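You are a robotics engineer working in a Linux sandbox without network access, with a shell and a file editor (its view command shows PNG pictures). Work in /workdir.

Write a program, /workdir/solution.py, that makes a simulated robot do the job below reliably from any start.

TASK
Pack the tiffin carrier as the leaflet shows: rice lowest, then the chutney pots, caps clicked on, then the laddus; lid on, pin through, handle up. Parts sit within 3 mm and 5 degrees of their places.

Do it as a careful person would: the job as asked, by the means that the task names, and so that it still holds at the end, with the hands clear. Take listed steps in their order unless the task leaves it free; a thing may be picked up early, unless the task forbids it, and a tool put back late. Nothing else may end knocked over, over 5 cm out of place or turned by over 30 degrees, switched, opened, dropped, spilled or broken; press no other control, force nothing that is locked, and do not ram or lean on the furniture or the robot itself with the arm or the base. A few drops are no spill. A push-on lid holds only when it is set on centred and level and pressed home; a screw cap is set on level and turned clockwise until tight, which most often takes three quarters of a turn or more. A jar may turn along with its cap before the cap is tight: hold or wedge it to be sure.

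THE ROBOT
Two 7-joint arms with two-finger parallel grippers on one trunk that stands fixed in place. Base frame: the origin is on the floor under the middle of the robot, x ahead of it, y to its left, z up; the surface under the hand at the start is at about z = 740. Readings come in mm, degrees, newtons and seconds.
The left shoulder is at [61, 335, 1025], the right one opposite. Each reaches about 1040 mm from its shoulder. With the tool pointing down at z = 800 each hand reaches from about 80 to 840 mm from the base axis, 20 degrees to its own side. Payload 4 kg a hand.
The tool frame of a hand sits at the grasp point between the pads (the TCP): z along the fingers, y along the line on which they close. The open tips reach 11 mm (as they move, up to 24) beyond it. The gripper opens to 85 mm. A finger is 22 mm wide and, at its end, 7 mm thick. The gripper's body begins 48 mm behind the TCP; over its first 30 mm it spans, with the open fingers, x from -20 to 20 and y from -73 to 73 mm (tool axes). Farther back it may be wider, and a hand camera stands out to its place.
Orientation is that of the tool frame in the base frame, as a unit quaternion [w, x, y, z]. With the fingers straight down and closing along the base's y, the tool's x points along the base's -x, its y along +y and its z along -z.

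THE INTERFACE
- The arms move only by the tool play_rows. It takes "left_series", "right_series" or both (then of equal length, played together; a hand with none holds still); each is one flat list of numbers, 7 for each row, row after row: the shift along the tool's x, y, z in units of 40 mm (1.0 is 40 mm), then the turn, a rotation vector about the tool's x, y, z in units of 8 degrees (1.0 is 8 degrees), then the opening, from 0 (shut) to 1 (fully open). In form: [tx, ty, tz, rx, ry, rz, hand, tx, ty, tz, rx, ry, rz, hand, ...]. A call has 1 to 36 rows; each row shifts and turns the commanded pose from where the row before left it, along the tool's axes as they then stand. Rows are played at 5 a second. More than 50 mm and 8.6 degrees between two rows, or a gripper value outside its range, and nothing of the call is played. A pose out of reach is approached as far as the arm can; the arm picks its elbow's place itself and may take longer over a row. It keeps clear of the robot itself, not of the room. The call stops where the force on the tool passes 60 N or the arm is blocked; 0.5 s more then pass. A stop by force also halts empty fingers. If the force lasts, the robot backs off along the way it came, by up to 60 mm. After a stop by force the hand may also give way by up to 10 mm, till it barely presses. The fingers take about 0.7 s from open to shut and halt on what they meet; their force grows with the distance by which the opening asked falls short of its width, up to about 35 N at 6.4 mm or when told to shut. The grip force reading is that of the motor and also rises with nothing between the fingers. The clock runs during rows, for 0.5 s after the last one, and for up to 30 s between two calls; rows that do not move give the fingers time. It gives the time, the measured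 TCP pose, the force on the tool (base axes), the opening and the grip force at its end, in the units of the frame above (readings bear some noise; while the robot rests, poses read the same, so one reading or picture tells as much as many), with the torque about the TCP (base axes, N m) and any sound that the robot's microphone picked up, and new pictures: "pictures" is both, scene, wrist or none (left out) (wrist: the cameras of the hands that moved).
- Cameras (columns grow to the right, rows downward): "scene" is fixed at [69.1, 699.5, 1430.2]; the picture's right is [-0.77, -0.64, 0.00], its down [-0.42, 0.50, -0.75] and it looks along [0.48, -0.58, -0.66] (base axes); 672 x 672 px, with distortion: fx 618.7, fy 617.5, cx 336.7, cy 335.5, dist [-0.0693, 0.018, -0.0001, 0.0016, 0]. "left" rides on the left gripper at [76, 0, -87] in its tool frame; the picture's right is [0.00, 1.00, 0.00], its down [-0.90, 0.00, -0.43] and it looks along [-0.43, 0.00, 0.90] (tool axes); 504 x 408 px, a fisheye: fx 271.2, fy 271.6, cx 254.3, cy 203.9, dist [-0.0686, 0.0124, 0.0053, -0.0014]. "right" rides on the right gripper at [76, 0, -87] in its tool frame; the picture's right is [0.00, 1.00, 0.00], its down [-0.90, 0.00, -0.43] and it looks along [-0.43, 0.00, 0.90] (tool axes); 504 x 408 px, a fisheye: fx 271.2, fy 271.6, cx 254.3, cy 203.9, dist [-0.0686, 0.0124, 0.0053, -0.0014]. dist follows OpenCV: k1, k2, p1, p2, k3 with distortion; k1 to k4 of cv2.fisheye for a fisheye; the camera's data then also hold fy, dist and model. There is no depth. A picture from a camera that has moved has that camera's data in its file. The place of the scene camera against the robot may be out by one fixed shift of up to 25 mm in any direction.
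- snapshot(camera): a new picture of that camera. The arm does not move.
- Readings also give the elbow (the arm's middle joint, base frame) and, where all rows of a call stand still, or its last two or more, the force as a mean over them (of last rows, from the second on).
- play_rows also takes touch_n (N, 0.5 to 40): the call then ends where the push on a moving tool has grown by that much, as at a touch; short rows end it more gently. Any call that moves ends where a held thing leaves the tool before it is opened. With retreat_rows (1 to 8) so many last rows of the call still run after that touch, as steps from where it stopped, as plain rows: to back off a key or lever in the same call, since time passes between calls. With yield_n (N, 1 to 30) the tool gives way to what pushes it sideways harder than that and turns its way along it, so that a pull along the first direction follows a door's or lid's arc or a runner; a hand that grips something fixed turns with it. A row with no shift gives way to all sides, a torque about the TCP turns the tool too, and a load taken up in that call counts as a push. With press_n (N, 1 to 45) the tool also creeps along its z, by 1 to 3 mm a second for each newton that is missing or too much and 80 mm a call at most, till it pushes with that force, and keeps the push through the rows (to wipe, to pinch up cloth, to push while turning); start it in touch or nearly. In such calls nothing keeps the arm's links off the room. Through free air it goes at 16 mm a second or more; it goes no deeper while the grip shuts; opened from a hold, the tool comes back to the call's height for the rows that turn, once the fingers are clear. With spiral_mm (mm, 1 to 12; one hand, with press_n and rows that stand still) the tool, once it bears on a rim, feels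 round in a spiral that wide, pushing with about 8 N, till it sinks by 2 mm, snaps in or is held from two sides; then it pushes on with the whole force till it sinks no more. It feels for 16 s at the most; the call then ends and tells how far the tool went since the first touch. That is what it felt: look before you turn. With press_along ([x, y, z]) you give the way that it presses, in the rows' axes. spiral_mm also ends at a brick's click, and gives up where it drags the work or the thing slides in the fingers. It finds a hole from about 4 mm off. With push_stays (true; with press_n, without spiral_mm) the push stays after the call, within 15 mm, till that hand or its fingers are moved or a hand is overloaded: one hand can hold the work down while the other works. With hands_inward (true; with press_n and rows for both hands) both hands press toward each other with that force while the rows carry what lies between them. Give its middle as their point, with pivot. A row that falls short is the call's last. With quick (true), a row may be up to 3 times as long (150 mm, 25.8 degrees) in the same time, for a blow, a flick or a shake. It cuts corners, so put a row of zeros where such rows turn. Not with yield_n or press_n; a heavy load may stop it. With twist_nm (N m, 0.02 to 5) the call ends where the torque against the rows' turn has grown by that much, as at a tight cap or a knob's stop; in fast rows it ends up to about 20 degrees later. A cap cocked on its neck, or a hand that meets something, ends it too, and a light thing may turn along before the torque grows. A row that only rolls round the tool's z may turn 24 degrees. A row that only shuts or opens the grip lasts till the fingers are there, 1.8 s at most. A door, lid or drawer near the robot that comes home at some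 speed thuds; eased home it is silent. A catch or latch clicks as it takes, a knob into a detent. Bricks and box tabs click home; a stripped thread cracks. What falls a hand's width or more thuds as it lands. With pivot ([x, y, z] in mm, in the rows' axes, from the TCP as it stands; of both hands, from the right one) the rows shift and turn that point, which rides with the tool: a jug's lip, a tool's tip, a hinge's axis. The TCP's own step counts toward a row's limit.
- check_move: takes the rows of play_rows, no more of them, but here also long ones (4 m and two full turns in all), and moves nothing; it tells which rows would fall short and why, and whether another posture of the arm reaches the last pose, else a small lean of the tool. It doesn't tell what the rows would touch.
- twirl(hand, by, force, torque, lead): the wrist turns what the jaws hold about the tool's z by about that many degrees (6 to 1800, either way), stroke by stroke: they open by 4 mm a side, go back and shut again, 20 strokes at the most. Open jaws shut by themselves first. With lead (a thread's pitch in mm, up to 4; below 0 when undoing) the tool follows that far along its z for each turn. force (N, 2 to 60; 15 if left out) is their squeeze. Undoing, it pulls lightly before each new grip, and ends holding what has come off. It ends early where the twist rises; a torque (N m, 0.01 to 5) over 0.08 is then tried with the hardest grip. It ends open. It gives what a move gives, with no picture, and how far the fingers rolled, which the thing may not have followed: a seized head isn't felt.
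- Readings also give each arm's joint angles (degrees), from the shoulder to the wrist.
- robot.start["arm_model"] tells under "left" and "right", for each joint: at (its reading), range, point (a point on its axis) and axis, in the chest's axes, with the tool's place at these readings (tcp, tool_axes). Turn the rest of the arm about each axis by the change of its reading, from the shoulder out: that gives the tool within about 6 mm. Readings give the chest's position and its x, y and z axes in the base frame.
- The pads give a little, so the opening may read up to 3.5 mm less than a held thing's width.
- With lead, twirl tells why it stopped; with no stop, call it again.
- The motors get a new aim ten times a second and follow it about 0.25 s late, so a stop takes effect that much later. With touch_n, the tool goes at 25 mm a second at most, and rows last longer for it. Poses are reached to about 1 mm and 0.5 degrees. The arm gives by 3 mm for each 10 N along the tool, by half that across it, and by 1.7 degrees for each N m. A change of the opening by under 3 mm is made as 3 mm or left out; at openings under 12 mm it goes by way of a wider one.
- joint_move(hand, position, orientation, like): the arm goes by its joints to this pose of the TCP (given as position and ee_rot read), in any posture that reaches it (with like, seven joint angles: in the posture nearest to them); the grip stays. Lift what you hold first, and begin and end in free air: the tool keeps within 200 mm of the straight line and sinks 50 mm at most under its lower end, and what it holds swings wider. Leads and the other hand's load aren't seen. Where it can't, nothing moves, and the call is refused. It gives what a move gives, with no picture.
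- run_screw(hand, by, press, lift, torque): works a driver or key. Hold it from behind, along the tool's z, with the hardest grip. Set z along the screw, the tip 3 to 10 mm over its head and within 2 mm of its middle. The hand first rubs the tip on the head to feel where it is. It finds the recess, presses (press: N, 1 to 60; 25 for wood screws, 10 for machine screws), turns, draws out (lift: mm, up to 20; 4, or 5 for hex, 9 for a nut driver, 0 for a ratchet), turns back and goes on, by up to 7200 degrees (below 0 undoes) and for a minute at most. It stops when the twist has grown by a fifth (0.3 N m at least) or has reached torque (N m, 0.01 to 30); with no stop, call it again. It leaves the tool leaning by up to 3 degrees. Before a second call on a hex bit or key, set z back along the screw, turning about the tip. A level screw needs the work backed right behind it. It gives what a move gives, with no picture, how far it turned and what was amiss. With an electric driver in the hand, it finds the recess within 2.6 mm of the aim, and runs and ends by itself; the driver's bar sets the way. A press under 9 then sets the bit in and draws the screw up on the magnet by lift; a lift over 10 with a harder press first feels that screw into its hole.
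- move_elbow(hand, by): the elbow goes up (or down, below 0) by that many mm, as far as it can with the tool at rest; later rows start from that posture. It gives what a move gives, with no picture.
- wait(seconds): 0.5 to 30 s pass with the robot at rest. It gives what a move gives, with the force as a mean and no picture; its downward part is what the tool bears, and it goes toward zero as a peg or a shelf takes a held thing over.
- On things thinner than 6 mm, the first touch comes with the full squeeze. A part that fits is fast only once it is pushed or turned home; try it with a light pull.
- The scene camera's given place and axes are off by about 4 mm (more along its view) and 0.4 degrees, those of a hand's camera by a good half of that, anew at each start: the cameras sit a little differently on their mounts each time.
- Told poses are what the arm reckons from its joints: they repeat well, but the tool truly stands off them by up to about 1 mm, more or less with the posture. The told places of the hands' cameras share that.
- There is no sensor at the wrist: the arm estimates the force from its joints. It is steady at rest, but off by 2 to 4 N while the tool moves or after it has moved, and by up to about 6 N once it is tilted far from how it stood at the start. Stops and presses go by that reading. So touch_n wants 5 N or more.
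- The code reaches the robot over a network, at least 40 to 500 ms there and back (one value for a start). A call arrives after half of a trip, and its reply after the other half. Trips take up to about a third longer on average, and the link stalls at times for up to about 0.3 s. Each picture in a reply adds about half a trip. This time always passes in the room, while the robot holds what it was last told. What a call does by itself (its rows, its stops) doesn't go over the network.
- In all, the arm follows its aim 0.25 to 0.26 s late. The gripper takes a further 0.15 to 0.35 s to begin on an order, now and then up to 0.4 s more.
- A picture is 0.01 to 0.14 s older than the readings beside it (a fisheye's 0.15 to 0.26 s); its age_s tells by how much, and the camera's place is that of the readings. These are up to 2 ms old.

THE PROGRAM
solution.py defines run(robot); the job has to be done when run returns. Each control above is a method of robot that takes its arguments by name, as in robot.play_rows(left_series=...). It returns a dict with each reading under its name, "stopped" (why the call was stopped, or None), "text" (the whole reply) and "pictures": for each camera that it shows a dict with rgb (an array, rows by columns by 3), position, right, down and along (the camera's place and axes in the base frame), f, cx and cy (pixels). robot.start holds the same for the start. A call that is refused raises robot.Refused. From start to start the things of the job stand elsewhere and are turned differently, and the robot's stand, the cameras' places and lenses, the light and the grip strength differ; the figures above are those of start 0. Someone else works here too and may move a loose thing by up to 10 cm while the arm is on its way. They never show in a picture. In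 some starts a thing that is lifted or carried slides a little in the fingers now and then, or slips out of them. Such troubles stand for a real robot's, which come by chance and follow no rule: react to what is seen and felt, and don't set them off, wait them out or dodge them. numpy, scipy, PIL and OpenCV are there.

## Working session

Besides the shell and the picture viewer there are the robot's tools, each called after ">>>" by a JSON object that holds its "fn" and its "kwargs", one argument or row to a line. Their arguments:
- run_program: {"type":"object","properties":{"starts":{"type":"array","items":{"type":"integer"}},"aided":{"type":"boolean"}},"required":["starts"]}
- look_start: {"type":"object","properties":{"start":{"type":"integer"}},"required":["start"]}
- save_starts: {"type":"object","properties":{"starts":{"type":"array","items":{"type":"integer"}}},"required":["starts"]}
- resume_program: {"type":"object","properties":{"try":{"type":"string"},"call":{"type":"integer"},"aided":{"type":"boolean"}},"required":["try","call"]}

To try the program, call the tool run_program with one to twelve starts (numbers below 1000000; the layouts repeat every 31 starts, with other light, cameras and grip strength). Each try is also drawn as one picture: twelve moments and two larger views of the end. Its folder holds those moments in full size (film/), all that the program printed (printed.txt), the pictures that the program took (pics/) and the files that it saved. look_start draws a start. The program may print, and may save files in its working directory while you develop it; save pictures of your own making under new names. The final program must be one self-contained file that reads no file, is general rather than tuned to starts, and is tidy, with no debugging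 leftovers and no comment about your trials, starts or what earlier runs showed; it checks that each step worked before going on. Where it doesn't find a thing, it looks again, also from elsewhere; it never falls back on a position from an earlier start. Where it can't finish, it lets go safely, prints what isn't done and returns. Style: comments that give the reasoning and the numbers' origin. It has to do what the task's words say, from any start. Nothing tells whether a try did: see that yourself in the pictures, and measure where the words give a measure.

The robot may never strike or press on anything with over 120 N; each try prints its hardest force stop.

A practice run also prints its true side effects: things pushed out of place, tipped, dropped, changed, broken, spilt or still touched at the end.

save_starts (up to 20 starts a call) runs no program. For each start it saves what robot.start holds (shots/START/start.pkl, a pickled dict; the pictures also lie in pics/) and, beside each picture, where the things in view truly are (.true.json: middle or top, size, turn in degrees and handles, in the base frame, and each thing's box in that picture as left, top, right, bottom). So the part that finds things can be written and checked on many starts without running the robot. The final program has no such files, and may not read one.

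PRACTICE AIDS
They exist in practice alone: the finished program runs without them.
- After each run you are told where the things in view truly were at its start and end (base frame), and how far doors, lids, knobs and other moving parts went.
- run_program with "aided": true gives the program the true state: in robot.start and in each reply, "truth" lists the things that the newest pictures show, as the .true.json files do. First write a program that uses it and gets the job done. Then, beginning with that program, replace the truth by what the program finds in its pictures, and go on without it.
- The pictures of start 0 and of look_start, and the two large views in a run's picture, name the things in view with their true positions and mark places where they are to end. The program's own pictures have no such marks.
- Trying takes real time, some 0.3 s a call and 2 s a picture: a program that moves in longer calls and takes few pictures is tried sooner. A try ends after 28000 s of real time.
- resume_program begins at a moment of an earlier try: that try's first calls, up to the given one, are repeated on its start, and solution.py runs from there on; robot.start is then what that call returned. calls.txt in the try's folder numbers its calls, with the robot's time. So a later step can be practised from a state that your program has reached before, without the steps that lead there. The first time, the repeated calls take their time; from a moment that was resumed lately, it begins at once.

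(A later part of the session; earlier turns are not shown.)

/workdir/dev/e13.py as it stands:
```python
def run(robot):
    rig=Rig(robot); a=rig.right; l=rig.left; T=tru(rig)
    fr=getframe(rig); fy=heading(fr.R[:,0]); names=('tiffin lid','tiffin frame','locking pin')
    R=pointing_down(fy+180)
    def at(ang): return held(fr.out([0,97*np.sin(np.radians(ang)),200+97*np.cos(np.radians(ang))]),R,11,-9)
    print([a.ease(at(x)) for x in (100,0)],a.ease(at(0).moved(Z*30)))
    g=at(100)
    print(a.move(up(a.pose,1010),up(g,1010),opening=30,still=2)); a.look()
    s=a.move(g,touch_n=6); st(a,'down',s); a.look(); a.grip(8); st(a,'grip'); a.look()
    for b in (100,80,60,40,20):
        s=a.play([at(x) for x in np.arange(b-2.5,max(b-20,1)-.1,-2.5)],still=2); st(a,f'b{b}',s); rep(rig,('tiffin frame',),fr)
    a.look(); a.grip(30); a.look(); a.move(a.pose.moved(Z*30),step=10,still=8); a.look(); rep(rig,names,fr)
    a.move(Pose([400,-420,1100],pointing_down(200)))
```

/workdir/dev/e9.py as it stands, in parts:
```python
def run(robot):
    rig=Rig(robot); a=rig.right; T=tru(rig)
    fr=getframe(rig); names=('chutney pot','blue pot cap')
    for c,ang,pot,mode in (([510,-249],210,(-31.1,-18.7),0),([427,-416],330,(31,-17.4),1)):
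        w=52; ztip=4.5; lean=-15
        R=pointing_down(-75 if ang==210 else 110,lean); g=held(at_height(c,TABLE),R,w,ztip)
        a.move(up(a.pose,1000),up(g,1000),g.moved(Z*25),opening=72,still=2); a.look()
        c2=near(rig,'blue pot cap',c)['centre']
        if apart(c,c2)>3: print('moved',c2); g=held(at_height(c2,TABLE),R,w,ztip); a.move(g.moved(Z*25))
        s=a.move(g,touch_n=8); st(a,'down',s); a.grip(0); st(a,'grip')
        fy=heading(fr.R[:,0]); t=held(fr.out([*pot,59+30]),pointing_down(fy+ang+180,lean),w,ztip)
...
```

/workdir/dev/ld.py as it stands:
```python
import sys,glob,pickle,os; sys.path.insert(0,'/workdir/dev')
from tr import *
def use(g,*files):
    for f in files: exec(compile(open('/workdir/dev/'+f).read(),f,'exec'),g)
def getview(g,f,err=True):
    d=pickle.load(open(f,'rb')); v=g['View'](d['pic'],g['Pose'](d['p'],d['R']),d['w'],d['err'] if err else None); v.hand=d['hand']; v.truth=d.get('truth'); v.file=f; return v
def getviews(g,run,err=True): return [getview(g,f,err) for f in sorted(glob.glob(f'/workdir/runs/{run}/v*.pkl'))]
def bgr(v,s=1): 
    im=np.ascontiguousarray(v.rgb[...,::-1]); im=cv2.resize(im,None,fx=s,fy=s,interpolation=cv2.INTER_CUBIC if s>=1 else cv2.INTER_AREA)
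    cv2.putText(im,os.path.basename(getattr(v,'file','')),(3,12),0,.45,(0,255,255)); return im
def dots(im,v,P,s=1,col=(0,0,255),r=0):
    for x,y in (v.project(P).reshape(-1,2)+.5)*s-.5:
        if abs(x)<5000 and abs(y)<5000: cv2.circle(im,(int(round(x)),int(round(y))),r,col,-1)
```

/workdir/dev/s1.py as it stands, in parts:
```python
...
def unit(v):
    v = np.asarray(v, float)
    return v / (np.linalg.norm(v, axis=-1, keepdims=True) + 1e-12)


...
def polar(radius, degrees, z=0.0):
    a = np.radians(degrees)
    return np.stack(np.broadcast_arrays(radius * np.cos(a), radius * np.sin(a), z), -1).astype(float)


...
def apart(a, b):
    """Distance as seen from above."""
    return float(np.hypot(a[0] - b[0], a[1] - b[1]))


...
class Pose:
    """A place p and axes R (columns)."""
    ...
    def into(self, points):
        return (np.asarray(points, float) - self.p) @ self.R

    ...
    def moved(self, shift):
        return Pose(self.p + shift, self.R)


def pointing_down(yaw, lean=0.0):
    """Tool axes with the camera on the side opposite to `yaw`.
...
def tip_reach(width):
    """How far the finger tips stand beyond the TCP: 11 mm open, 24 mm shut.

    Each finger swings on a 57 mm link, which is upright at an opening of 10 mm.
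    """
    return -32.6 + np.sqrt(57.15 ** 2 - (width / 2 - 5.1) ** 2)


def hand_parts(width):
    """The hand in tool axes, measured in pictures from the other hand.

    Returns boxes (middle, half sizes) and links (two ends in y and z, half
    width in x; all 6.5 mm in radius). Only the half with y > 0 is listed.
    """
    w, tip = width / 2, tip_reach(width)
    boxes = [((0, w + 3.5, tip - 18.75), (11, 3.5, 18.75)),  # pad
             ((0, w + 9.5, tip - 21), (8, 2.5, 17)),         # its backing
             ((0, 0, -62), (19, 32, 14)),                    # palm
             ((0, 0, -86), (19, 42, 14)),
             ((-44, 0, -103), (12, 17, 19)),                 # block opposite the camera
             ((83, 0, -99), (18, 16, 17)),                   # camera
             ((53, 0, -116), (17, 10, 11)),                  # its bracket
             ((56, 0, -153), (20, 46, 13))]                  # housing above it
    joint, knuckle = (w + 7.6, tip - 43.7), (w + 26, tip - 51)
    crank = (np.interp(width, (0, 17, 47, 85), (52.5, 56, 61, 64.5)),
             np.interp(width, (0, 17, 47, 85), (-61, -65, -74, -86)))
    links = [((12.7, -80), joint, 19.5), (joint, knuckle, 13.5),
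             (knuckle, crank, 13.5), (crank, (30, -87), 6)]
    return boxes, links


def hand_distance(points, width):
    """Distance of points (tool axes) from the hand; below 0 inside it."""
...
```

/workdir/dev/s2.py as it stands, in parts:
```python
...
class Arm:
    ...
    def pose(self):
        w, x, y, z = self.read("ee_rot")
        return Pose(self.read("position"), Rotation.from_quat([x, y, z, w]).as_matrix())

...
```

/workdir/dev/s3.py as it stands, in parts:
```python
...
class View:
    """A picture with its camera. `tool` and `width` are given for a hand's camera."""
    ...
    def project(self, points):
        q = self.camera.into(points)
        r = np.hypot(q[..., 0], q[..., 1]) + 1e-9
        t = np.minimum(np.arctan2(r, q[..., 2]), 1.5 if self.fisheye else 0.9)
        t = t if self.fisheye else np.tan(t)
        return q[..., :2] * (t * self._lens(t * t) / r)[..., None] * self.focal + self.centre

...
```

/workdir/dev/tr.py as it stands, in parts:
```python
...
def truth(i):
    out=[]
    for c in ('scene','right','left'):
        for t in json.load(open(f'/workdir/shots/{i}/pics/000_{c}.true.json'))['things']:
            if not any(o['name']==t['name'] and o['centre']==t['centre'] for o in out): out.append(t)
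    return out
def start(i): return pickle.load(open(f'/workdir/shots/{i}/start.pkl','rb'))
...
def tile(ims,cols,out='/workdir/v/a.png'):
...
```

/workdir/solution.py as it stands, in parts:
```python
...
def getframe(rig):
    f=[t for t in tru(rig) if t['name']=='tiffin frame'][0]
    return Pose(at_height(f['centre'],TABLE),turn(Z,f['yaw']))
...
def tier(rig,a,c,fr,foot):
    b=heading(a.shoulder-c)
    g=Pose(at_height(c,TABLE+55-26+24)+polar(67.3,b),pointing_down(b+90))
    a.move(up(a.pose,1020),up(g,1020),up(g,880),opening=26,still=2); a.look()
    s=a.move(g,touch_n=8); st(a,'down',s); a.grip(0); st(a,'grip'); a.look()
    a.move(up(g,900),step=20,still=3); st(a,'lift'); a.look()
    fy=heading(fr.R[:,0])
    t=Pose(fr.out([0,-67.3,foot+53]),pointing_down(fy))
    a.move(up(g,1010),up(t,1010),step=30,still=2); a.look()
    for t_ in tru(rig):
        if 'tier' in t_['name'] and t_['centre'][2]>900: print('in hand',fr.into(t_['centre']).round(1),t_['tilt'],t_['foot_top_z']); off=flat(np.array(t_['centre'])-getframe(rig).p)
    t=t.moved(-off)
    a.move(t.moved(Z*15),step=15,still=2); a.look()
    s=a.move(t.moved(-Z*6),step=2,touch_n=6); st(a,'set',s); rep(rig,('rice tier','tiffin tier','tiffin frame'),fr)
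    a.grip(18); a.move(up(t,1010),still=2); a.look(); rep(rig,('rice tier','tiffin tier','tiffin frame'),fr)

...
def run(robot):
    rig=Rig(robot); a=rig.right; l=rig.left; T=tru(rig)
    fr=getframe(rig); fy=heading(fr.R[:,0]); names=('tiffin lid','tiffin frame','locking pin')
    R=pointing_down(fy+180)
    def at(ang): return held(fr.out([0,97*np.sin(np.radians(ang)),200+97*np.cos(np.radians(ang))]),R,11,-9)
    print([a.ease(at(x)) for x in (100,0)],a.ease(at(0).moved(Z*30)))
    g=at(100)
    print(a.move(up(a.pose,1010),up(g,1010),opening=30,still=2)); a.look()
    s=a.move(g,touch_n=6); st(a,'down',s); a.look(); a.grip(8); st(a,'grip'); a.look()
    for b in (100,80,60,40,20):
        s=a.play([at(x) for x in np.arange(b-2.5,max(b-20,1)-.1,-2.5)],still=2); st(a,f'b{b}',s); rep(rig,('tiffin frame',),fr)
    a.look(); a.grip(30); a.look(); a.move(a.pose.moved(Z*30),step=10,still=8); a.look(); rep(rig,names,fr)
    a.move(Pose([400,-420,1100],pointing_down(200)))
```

View /workdir/runs/019_start1/film.png

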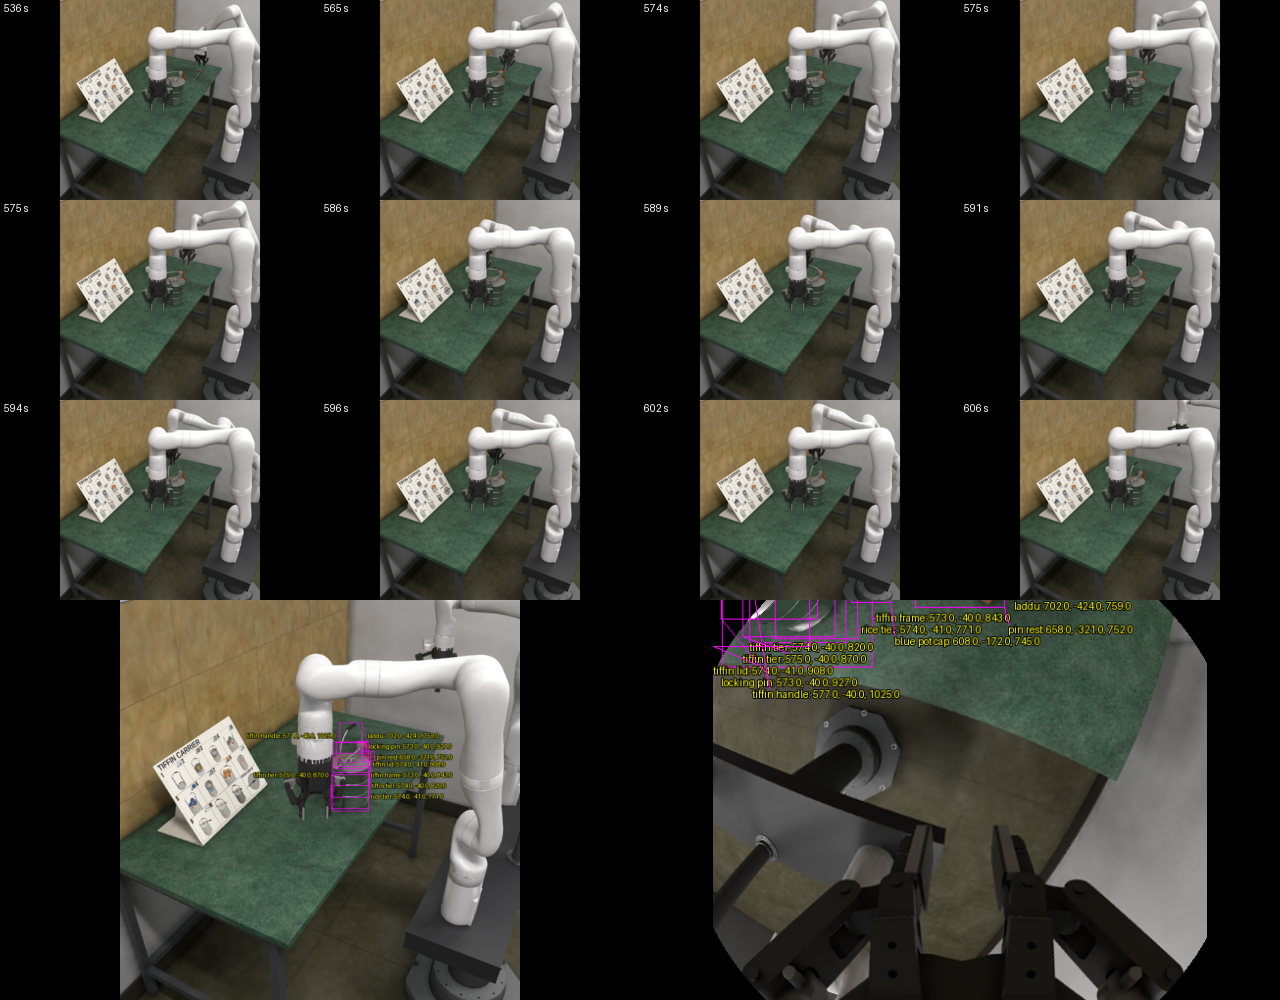

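```bash
cd /workdir
python - <<'E'
import sys; sys.path.insert(0,'dev')
from ld import *
use(globals(),'s1.py','s3.py')
ims=[]
for i in (10,13,15,18,22,25):
    S=start(i); p=[t for t in truth(i) if t['name']=='locking pin'][0]; print(i,p)
    for c in ('scene','right'):
        v=View(S['pictures'][c]); u=v.project(np.array(p['centre'],float)); s=3
        im=cv2.getRectSubPix(np.ascontiguousarray(v.rgb[...,::-1]),(126,126),(float(u[0]),float(u[1]))); im=cv2.resize(im,None,fx=s,fy=s,interpolation=cv2.INTER_CUBIC); cv2.putText(im,str(i),(3,14),0,.5,(0,255,255)); ims.append(im)
tile(ims,4)
E
```

```text
10 {'name': 'locking pin', 'centre': [552.0, -804.0, 750.0], 'size': [208.0, 17.0, 17.0], 'yaw': 129.0, 'tilt': 6, 'foot_top_z': [733.0, 767.0], 'box': [254, 201, 325, 233]}
13 {'name': 'locking pin', 'centre': [887.0, -222.0, 754.0], 'size': [208.0, 17.0, 17.0], 'yaw': 143.0, 'tilt': 108, 'foot_top_z': [743.0, 765.0], 'box': [281, 198, 323, 246]}
15 {'name': 'locking pin', 'centre': [690.0, -314.0, 751.0], 'size': [208.0, 17.0, 17.0], 'yaw': 103.0, 'tilt': 0, 'foot_top_z': [742.0, 759.0], 'box': [302, 200, 310, 264]}
18 {'name': 'locking pin', 'centre': [733.0, -251.0, 751.0], 'size': [208.0, 17.0, 17.0], 'yaw': -173.0, 'tilt': 0, 'foot_top_z': [742.0, 759.0], 'box': [316, 204, 408, 219]}
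22 {'name': 'locking pin', 'centre': [789.0, -448.0, 757.0], 'size': [208.0, 17.0, 17.0], 'yaw': -175.0, 'tilt': 6, 'foot_top_z': [739.0, 774.0], 'box': [299, 184, 377, 204]}
25 {'name': 'locking pin', 'centre': [366.0, -698.0, 762.0], 'size': [208.0, 17.0, 17.0], 'yaw': -128.0, 'tilt': 0, 'foot_top_z': [753.0, 770.0], 'box': [360, 214, 383, 275]}
```

View /workdir/v/a.png

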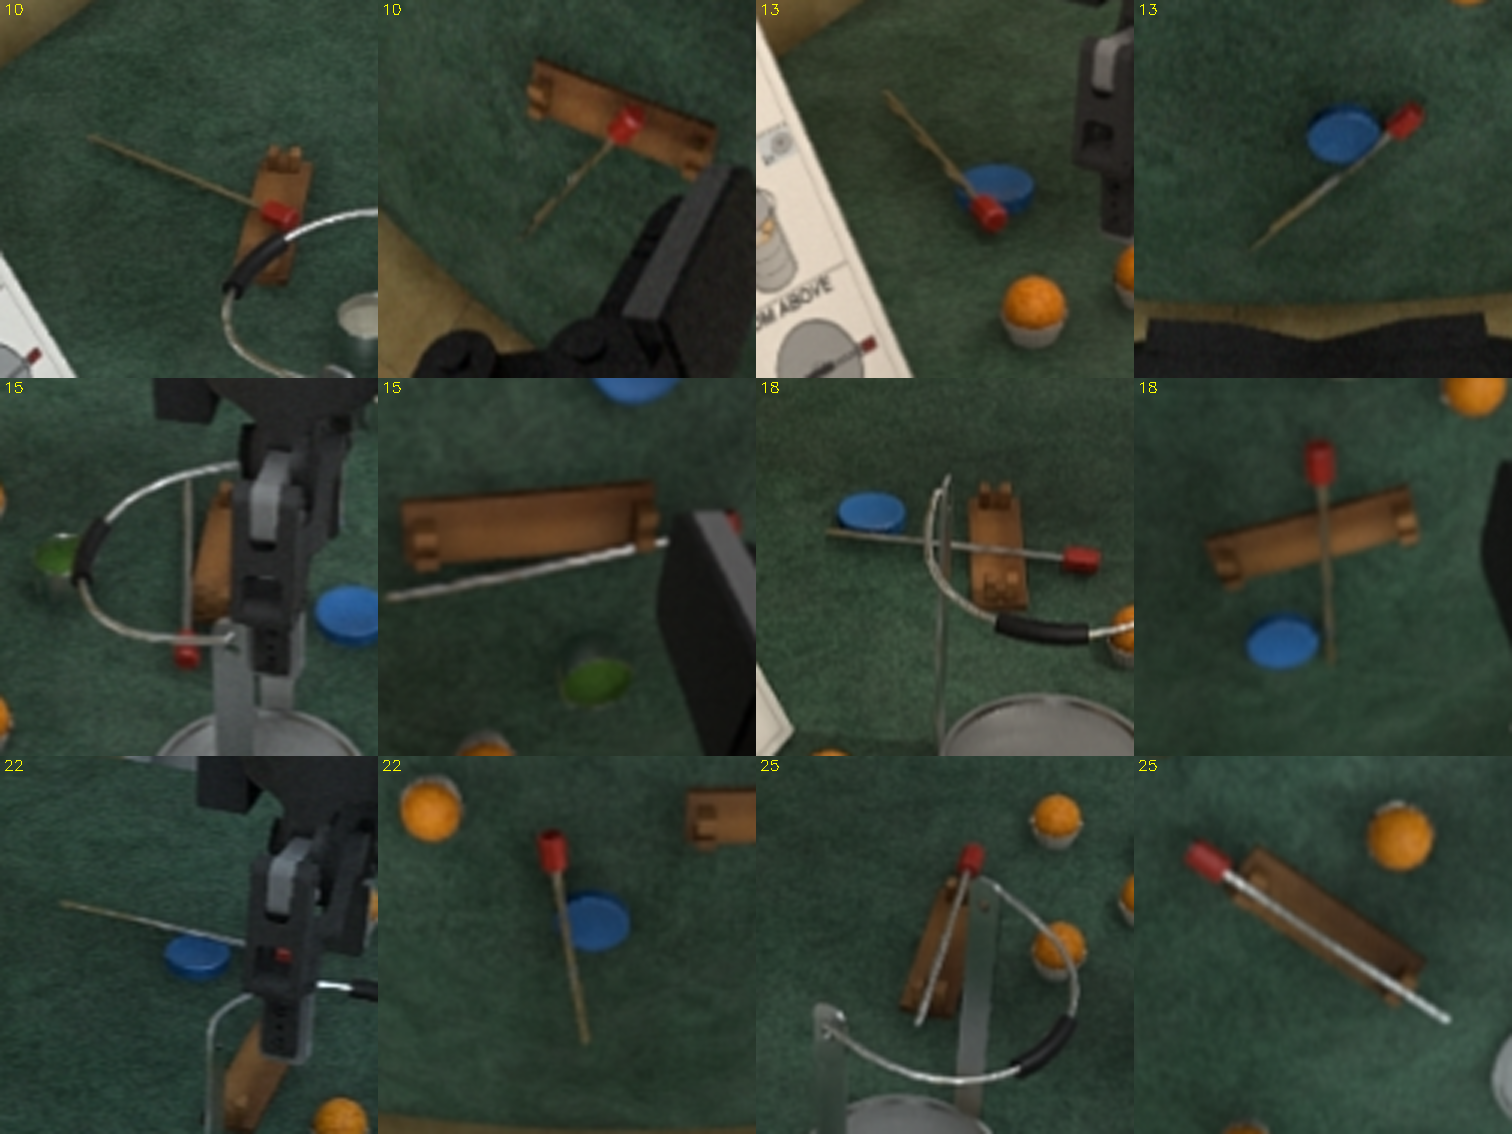

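```bash
cd /workdir; grep -n "def run" -A22 runs/009_start0/solution.py | cut -c1-200; python - <<'E'
import sys; sys.path.insert(0,'dev')
from ld import *
use(globals(),'s1.py','s3.py')
W=np.full((4*330,8*200,3),255,np.uint8)
col={'laddu':(0,140,255),'chutney pot':(0,0,200),'blue pot cap':(255,80,0),'rice tier':(0,190,190),'tiffin tier':(120,120,120),'tiffin lid':(200,150,200),'tiffin frame':(0,0,0)}
for i in range(31):
    T=truth(i); ox,oy=(i%8)*200,(i//8)*330
    P=lambda p:(int(ox+p[0]*.2-5),int(oy+135-p[1]*.2))
    cv2.putText(W,str(i),(ox+3,oy+14),0,.5,(0,0,0))
    for s in (1,-1):
        cv2.circle(W,P((61,335*s)),3,(0,0,0),-1)
    cv2.ellipse(W,P((61,-335)),(144,144),0,-50,45,(190,220,190))
    for t in T:
        c=np.array(t['centre'])
        if t['name']=='locking pin':
            d=polar(104,t['yaw']); cv2.line(W,P(c-d),P(c+d),(0,120,0)); cv2.circle(W,P(c+d*.88),3,(0,0,255),-1)
        elif t['name'] in col:
            cv2.circle(W,P(c),int(t['size'][1]*.1),col[t['name']],-1 if t['size'][0]<60 else 2)
            if 'frame' in t['name']: cv2.line(W,P(c),P(c+polar(100,t['yaw']+90)),(0,0,0),2)
    sm=[t['centre'] for t in T if t['name'] in('laddu','chutney pot','blue pot cap')]; f=[t for t in T if 'frame' in t['name']][0]['centre']
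    print(i,len(T),'far',int(max(apart(c,(61,-335)) for c in sm)),'nearF',int(min(apart(c,f) for c in sm)),end=' | ')
cv2.imwrite('v/a.png',W)
E
```

```text
363:def run(robot):
364-    rig=Rig(robot); T=robot.start['truth']
365-    for a in rig.arms:
366-        up=Pose(at_height(a.shoulder+polar(380,a.posture(a.pose)['bearing']),1130),a.pose.R)
367-        a.move(Pose(at_height(a.pose.p,max(1060,a.pose.p[2])),a.pose.R),up)
368-        b=a.side*35
369-        try: a.straighten(Pose(at_height(a.shoulder+polar(400,b),1130),pointing_down(b+180-a.side*90)))
370-        except robot.Refused as e: print('refused',e)
371-        print(a.name,a.read('joint angles'))
372-    fr=np.array([t['centre'] for t in T if t['name']=='tiffin frame'][0])
373-    for a,names in((rig.left,('tiffin tier','rice tier','tiffin lid')),(rig.right,('laddu','chutney pot','blue pot cap'))):
374-        park=a.aim
375-        c=np.mean([t['centre'] for t in T if t['name'] in names],0); b=heading(c-a.shoulder); r=min(apart(c,a.shoulder),560)
376-        for rel in (90,180,270)[::a.side]:
377-            s=a.move(Pose(at_height(a.shoulder+polar(r,b),1060),pointing_down(b+rel)),still=2); a.look()
378-            print(a.name,s,a.read('joint angles'),{k:round(float(v)) for k,v in a.posture(a.pose).items()})
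379-        if a.side<0:
380-            b=heading(fr-a.shoulder)
381-            for rel,r,z in ((270,-60,1020),(180,-110,1000),(90,-60,1020)):
382-                s=a.move(Pose(at_height(a.shoulder+polar(min(600,apart(fr,a.shoulder)+r),b),z),pointing_down(b+rel)),still=2); a.look()
383-        else: a.move(park)
0 16 far 681 nearF 164 | 1 16 far 705 nearF 126 | 2 16 far 837 nearF 139 | 3 16 far 755 nearF 142 | 4 16 far 704 nearF 144 | 5 16 far 839 nearF 132 | 6 16 far 805 nearF 172 | 7 16 far 787 nearF 130 | 8 16 far 858 nearF 140 | 9 16 far 801 nearF 157 | 10 16 far 591 nearF 126 | 11 16 far 875 nearF 172 | 12 16 far 806 nearF 155 | 13 16 far 783 nearF 125 | 14 16 far 860 nearF 139 | 15 16 far 799 nearF 132 | 16 16 far 723 nearF 139 | 17 16 far 826 nearF 139 | 18 16 far 770 nearF 141 | 19 16 far 814 nearF 142 | 20 16 far 824 nearF 145 | 21 16 far 803 nearF 128 | 22 16 far 732 nearF 137 | 23 16 far 833 nearF 160 | 24 16 far 785 nearF 152 | 25 16 far 662 nearF 155 | 26 16 far 762 nearF 162 | 27 16 far 737 nearF 132 | 28 16 far 831 nearF 146 | 29 16 far 729 nearF 132 | 30 16 far 793 nearF 125 | 
```

View /workdir/v/a.png

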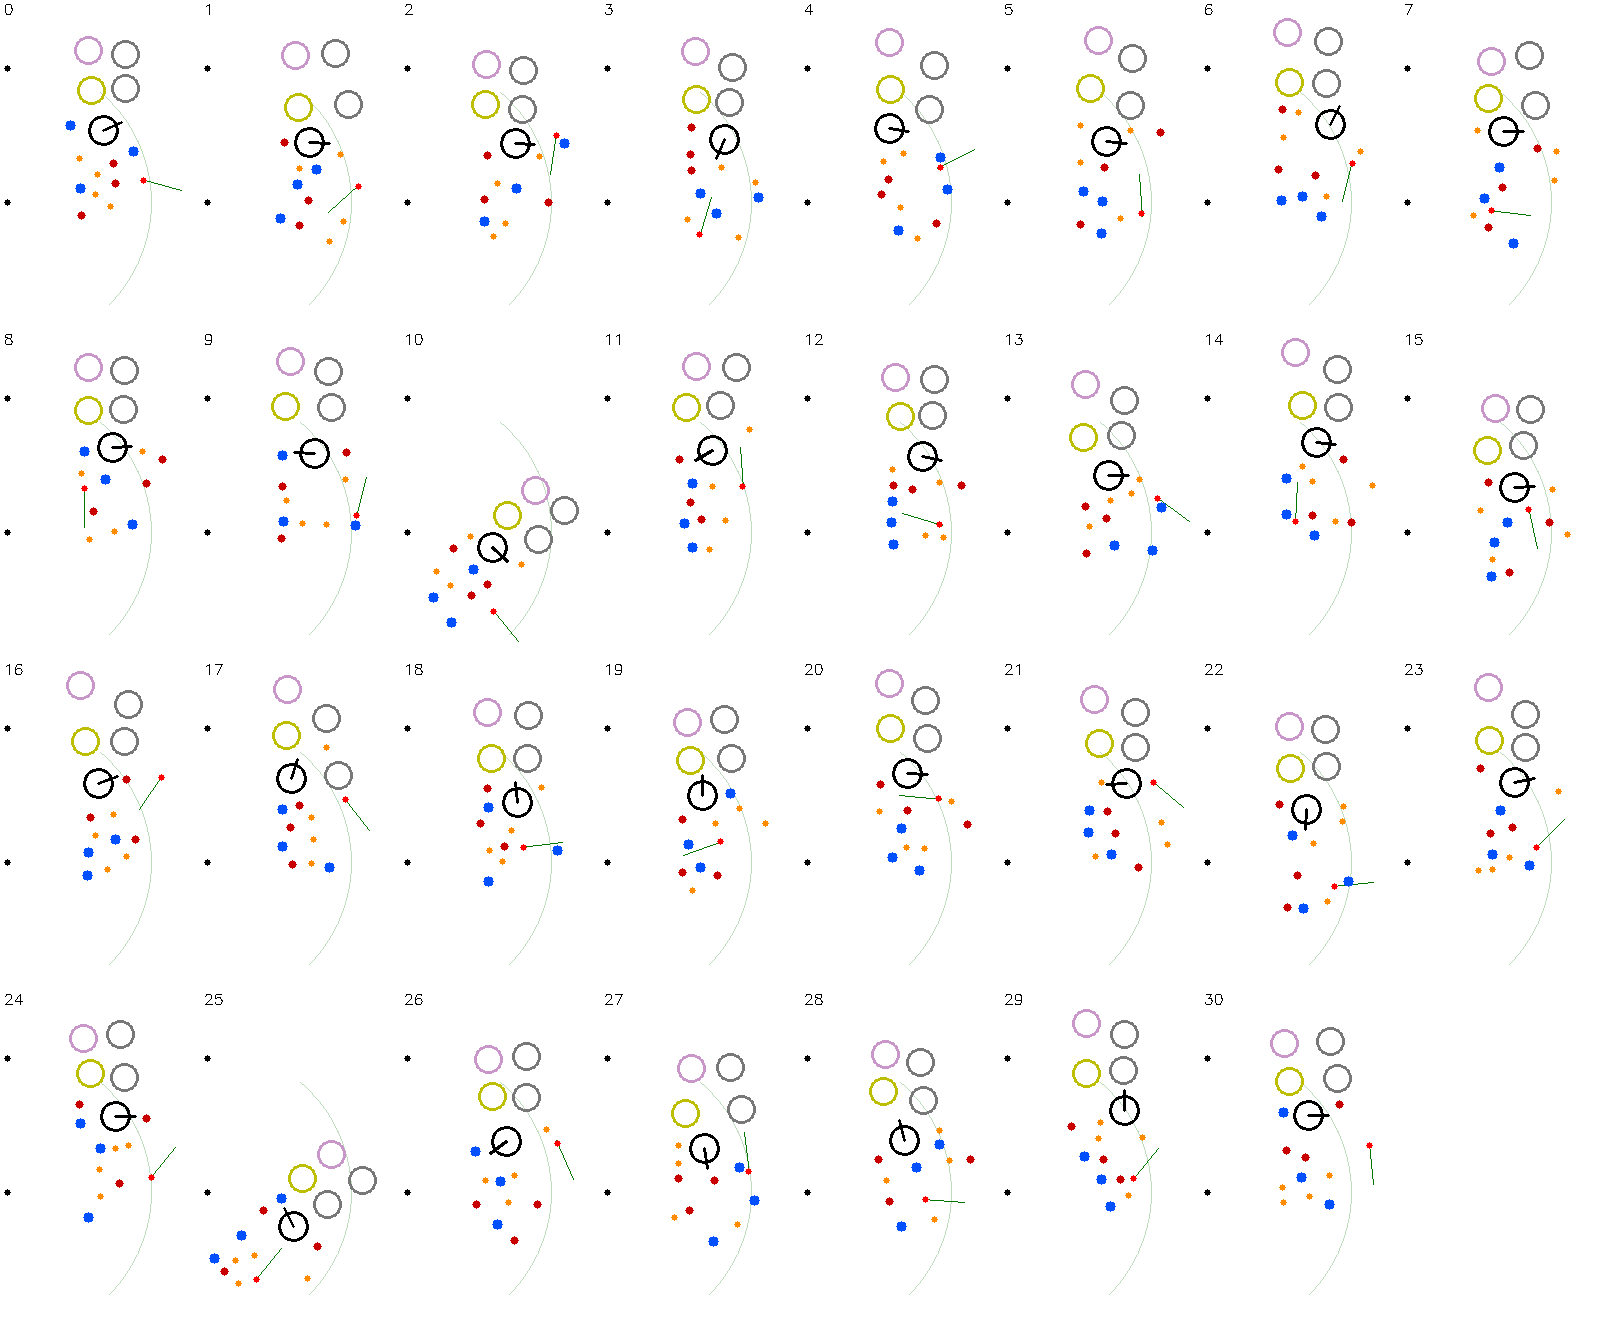

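```bash
cd /workdir
python - <<'E'
import sys; sys.path.insert(0,'dev')
from ld import *
use(globals(),'s1.py','s3.py')
print(set(t['foot_top_z'][0] for i in range(31) for t in truth(i) if 'pin' not in t['name']))
V=getviews(globals(),'011_start1'); L=getviews(globals(),'016_start1'); C=getviews(globals(),'014_start1')
def crop(v,c=(254,230),h=75,s=2):
    im=cv2.getRectSubPix(np.ascontiguousarray(v.rgb[...,::-1]),(2*h,2*h),c); return cv2.resize(im,(300,300),interpolation=cv2.INTER_CUBIC)
ims=[]
for k in (0,6,12):
    ims+=[crop(V[k],(254,215),50),crop(V[k+1],(254,250)),crop(V[k+3],(254,250)),crop(V[k+4],(254,250)),crop(V[k+5],(254,185),75)]
print(len(L),len(C))
ims+=[crop(L[6],(254,225),50),crop(L[7],(254,250)),crop(L[9],(254,250)),crop(L[10],(254,250)),crop(L[-1],(254,200),80)]
tile(ims,5)
E
```

```text
{740.0}
30 12
```

View /workdir/v/a.png

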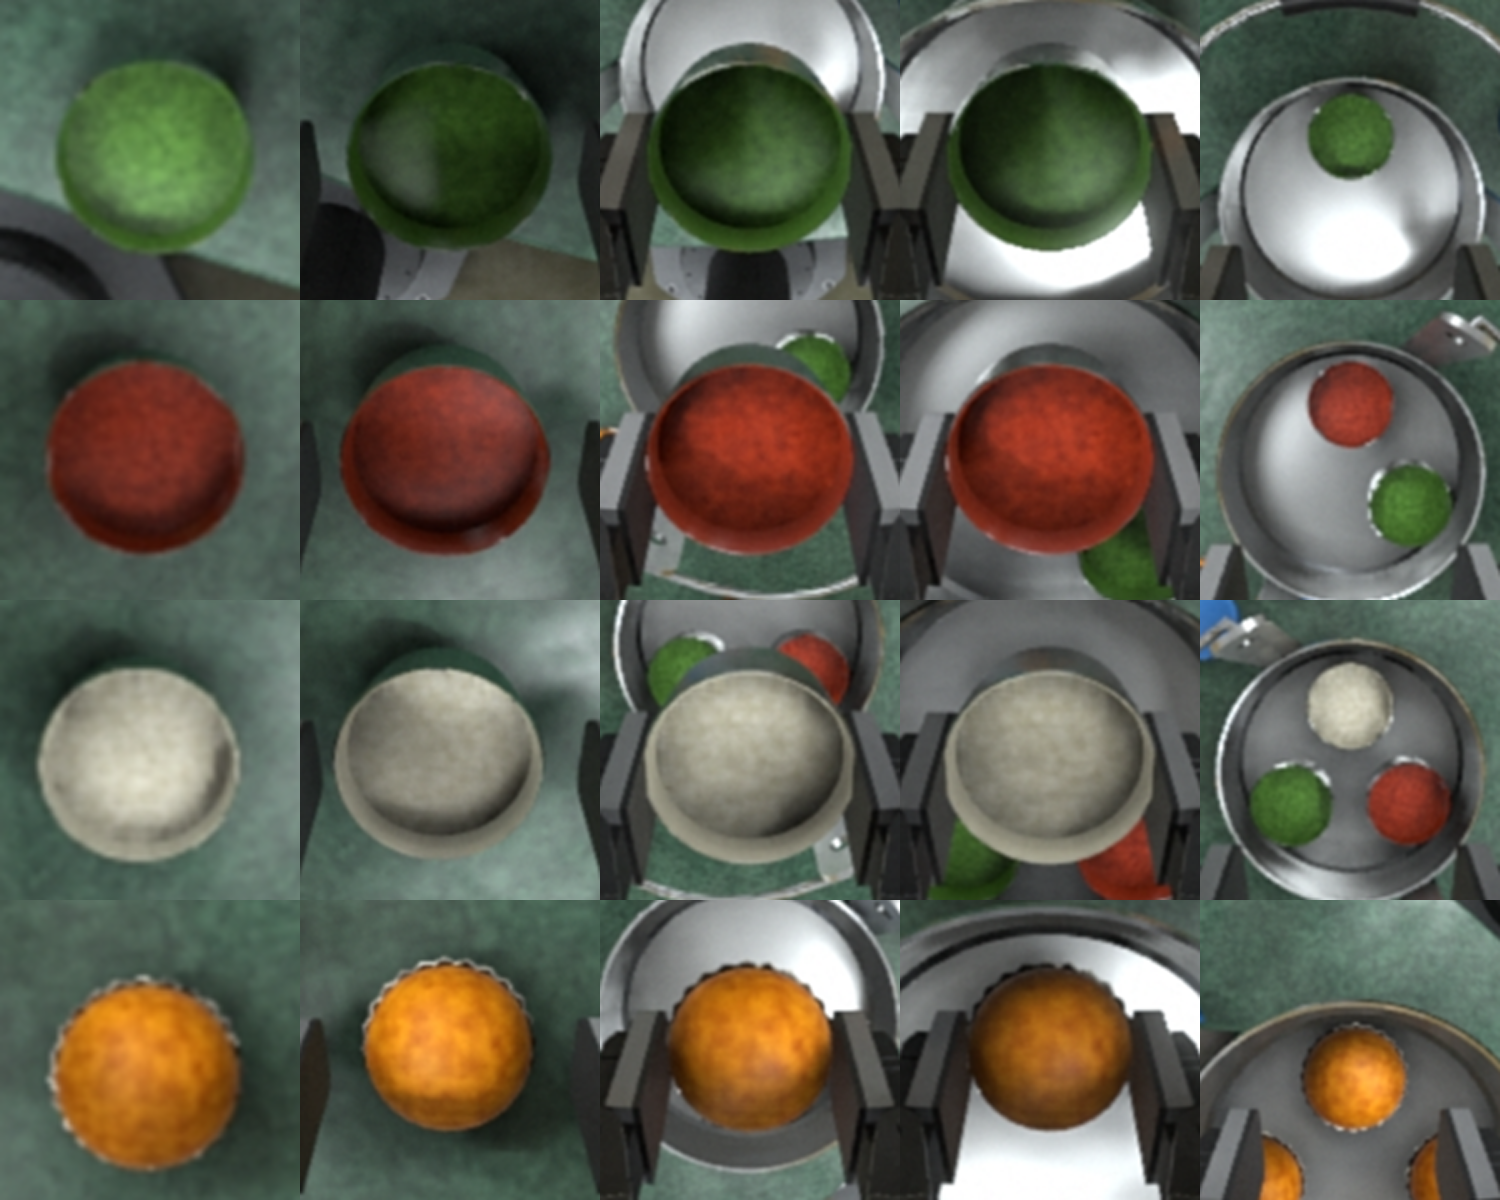

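```bash
cd /workdir; cat > dev/plan2.py <<'E'
import sys; sys.path.insert(0,'dev')
from s1 import *
def frame_pts(rim):
    P=[]
    for sx in(-1,1):
        for y in (-11,-5,0,5,11):
            for x in (71.5,74.5): P+= [(sx*x,y,z) for z in np.arange(max(rim,5),207.1-abs(y)*.35,3)]
    a=np.radians(np.arange(0,180.1,2)); H=[(79*np.cos(t),19.5+79*np.sin(t)) for t in a]+[(s*79,y) for s in(-1,1) for y in range(0,18,3)]
    H=np.array(H); r=np.where(abs(H[:,0])<25,5.7,2.5)
    HP=np.c_[H[:,0],H[:,1]*np.cos(np.radians(10)),200-H[:,1]*np.sin(np.radians(10))]
    W=np.vstack([polar(67,np.arange(0,360,3),z) for z in np.arange(rim,rim-46,-5)]) if rim>60 else np.zeros((0,3))
    return np.vstack([P,HP,W]),np.r_[np.zeros(len(P)),r,np.zeros(len(W))]
def clear(pose,w,pts,rad,dirn,L=170):
    return min((hand_distance(pose.moved(dirn*s).into(pts),w)-rad).min() for s in np.arange(0,L,5))
if __name__=='__main__':
  for name,r,angs,w,ztip,rim in(('pot',36.5,(90,210),51,59+15,108),('cap',36.5,(90,210),58,81+4.5,108),('press',36.5,(90,210),0,92,108),('laddu',40,(45,225),45,109+12,158)):
    pts,rad=frame_pts(rim)
    for a in angs:
        out=[]
        for dy,leans in ((180,(-35,-25,-15,-5)),(0,(5,15,25,35))):
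            for lean in leans:
                best=[]
                for d in (-10,0,10):
                    R=pointing_down(a+dy+d,lean); p=polar(r,a,ztip)-R[:,2]*tip_reach(w)
                    best+=[(round(clear(Pose(p,R),w,pts,rad,unit(Z-polar(k,a))),1),d,k) for k in (0,.1,.2,.3)]
                b=max(best); b0=max(x for x in best if x[1]==0)
                out.append(f"{dy}/{lean}: {b0[0]}(k{b0[2]})"+(f" [{b[0]} d{b[1]} k{b[2]}]" if b[0]>b0[0]+1 else ''))
        print(name,a,'; '.join(out))
  pts,rad=frame_pts(0)
  for lean in (-35,-25,-12,0,12,25):
    print('tier',lean,[(a,round(clear(Pose(polar(67.3,a-90,31.6)-pointing_down(a,lean)[:,2]*24,pointing_down(a,lean)),18,pts,rad,Z),0)) for a in (-45,-30,-15,0,15,30,45)])
  for lean in (-25,0,25):
    print('lid',lean,[(a,round(clear(Pose(Z*170-pointing_down(a,lean)[:,2]*23,pointing_down(a,lean)),42,pts,rad,Z),0)) for a in range(-90,91,30)])
E
python dev/plan2.py | sed 's/np.float64//g'
```

```text
pot 90 180/-35: 3.7(k0.3); 180/-25: 3.6(k0.3); 180/-15: 3.6(k0.3); 180/-5: -6.4(k0.3); 0/5: 5.0(k0); 0/15: 3.6(k0.3); 0/25: 3.6(k0.3); 0/35: 3.7(k0.3)
pot 210 180/-35: -9.7(k0.1) [-4.1 d10 k0]; 180/-25: 3.5(k0) [5.1 d10 k0.2]; 180/-15: 9.9(k0.3); 180/-5: 6.3(k0.3); 0/5: 2.9(k0); 0/15: -11.5(k0) [-8.8 d10 k0]; 0/25: -8.7(k0.3); 0/35: -10.5(k0.3)
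cap 90 180/-35: 3.0(k0.3); 180/-25: 3.0(k0.3); 180/-15: 3.0(k0.3); 180/-5: 3.4(k0.1); 0/5: 4.4(k0); 0/15: 3.0(k0.3); 0/25: 3.0(k0.3); 0/35: 3.0(k0.3)
cap 210 180/-35: -6.4(k0) [-3.2 d10 k0]; 180/-25: 4.0(k0); 180/-15: 7.8(k0.3); 180/-5: 4.8(k0.3); 0/5: 3.7(k0.1); 0/15: -11.1(k0) [-8.4 d10 k0]; 0/25: -10.5(k0.3) [-9.4 d-10 k0.2]; 0/35: -11.8(k0)
press 90 180/-35: 12.5(k0.3); 180/-25: 12.5(k0.3); 180/-15: 12.5(k0.3); 180/-5: 12.9(k0); 0/5: 12.9(k0); 0/15: 12.5(k0.3); 0/25: 12.5(k0.3); 0/35: 12.5(k0.3)
press 210 180/-35: -8.4(k0) [-5.2 d10 k0]; 180/-25: 3.6(k0.3) [9.9 d10 k0.3]; 180/-15: 15.3(k0.3); 180/-5: 10.0(k0.3) [17.0 d-10 k0.3]; 0/5: 4.4(k0); 0/15: -12.0(k0.2) [-8.0 d10 k0.2]; 0/25: -11.5(k0.3) [-9.7 d-10 k0.3]; 0/35: -11.8(k0.3)
laddu 45 180/-35: 9.7(k0.1); 180/-25: 9.3(k0.3); 180/-15: 4.3(k0.3); 180/-5: -3.8(k0.3) [1.8 d-10 k0.3]; 0/5: -3.8(k0.3) [1.8 d-10 k0.3]; 0/15: 4.3(k0.3); 0/25: 9.3(k0.3); 0/35: 9.7(k0.1)
laddu 225 180/-35: 3.9(k0.3); 180/-25: 9.3(k0.3); 180/-15: 4.3(k0.3); 180/-5: -3.8(k0.3) [1.8 d-10 k0.3]; 0/5: -3.8(k0.3) [1.8 d-10 k0.3]; 0/15: 1.8(k0.3); 0/25: -13.9(k0.3) [-10.8 d10 k0.3]; 0/35: -11.8(k0.3) [-8.9 d-10 k0.3]
tier -35 [(-45, (21.0)), (-30, (31.0)), (-15, (15.0)), (0, (6.0)), (15, (-8.0)), (30, (-15.0)), (45, (-16.0))]
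tier -25 [(-45, (-3.0)), (-30, (11.0)), (-15, (25.0)), (0, (14.0)), (15, (-2.0)), (30, (-18.0)), (45, (-27.0))]
tier -12 [(-45, (-9.0)), (-30, (5.0)), (-15, (21.0)), (0, (27.0)), (15, (10.0)), (30, (-9.0)), (45, (-28.0))]
tier 0 [(-45, (-10.0)), (-30, (-10.0)), (-15, (-7.0)), (0, (10.0)), (15, (24.0)), (30, (5.0)), (45, (-10.0))]
tier 12 [(-45, (-28.0)), (-30, (-9.0)), (-15, (-2.0)), (0, (10.0)), (15, (29.0)), (30, (25.0)), (45, (10.0))]
tier 25 [(-45, (-27.0)), (-30, (-18.0)), (-15, (-2.0)), (0, (14.0)), (15, (25.0)), (30, (35.0)), (45, (33.0))]
lid -25 [(-90, (23.0)), (-60, (10.0)), (-30, (21.0)), (0, (32.0)), (30, (21.0)), (60, (10.0)), (90, (23.0))]
lid 0 [(-90, (23.0)), (-60, (25.0)), (-30, (39.0)), (0, (49.0)), (30, (39.0)), (60, (25.0)), (90, (23.0))]
lid 25 [(-90, (23.0)), (-60, (10.0)), (-30, (21.0)), (0, (32.0)), (30, (21.0)), (60, (10.0)), (90, (23.0))]
```

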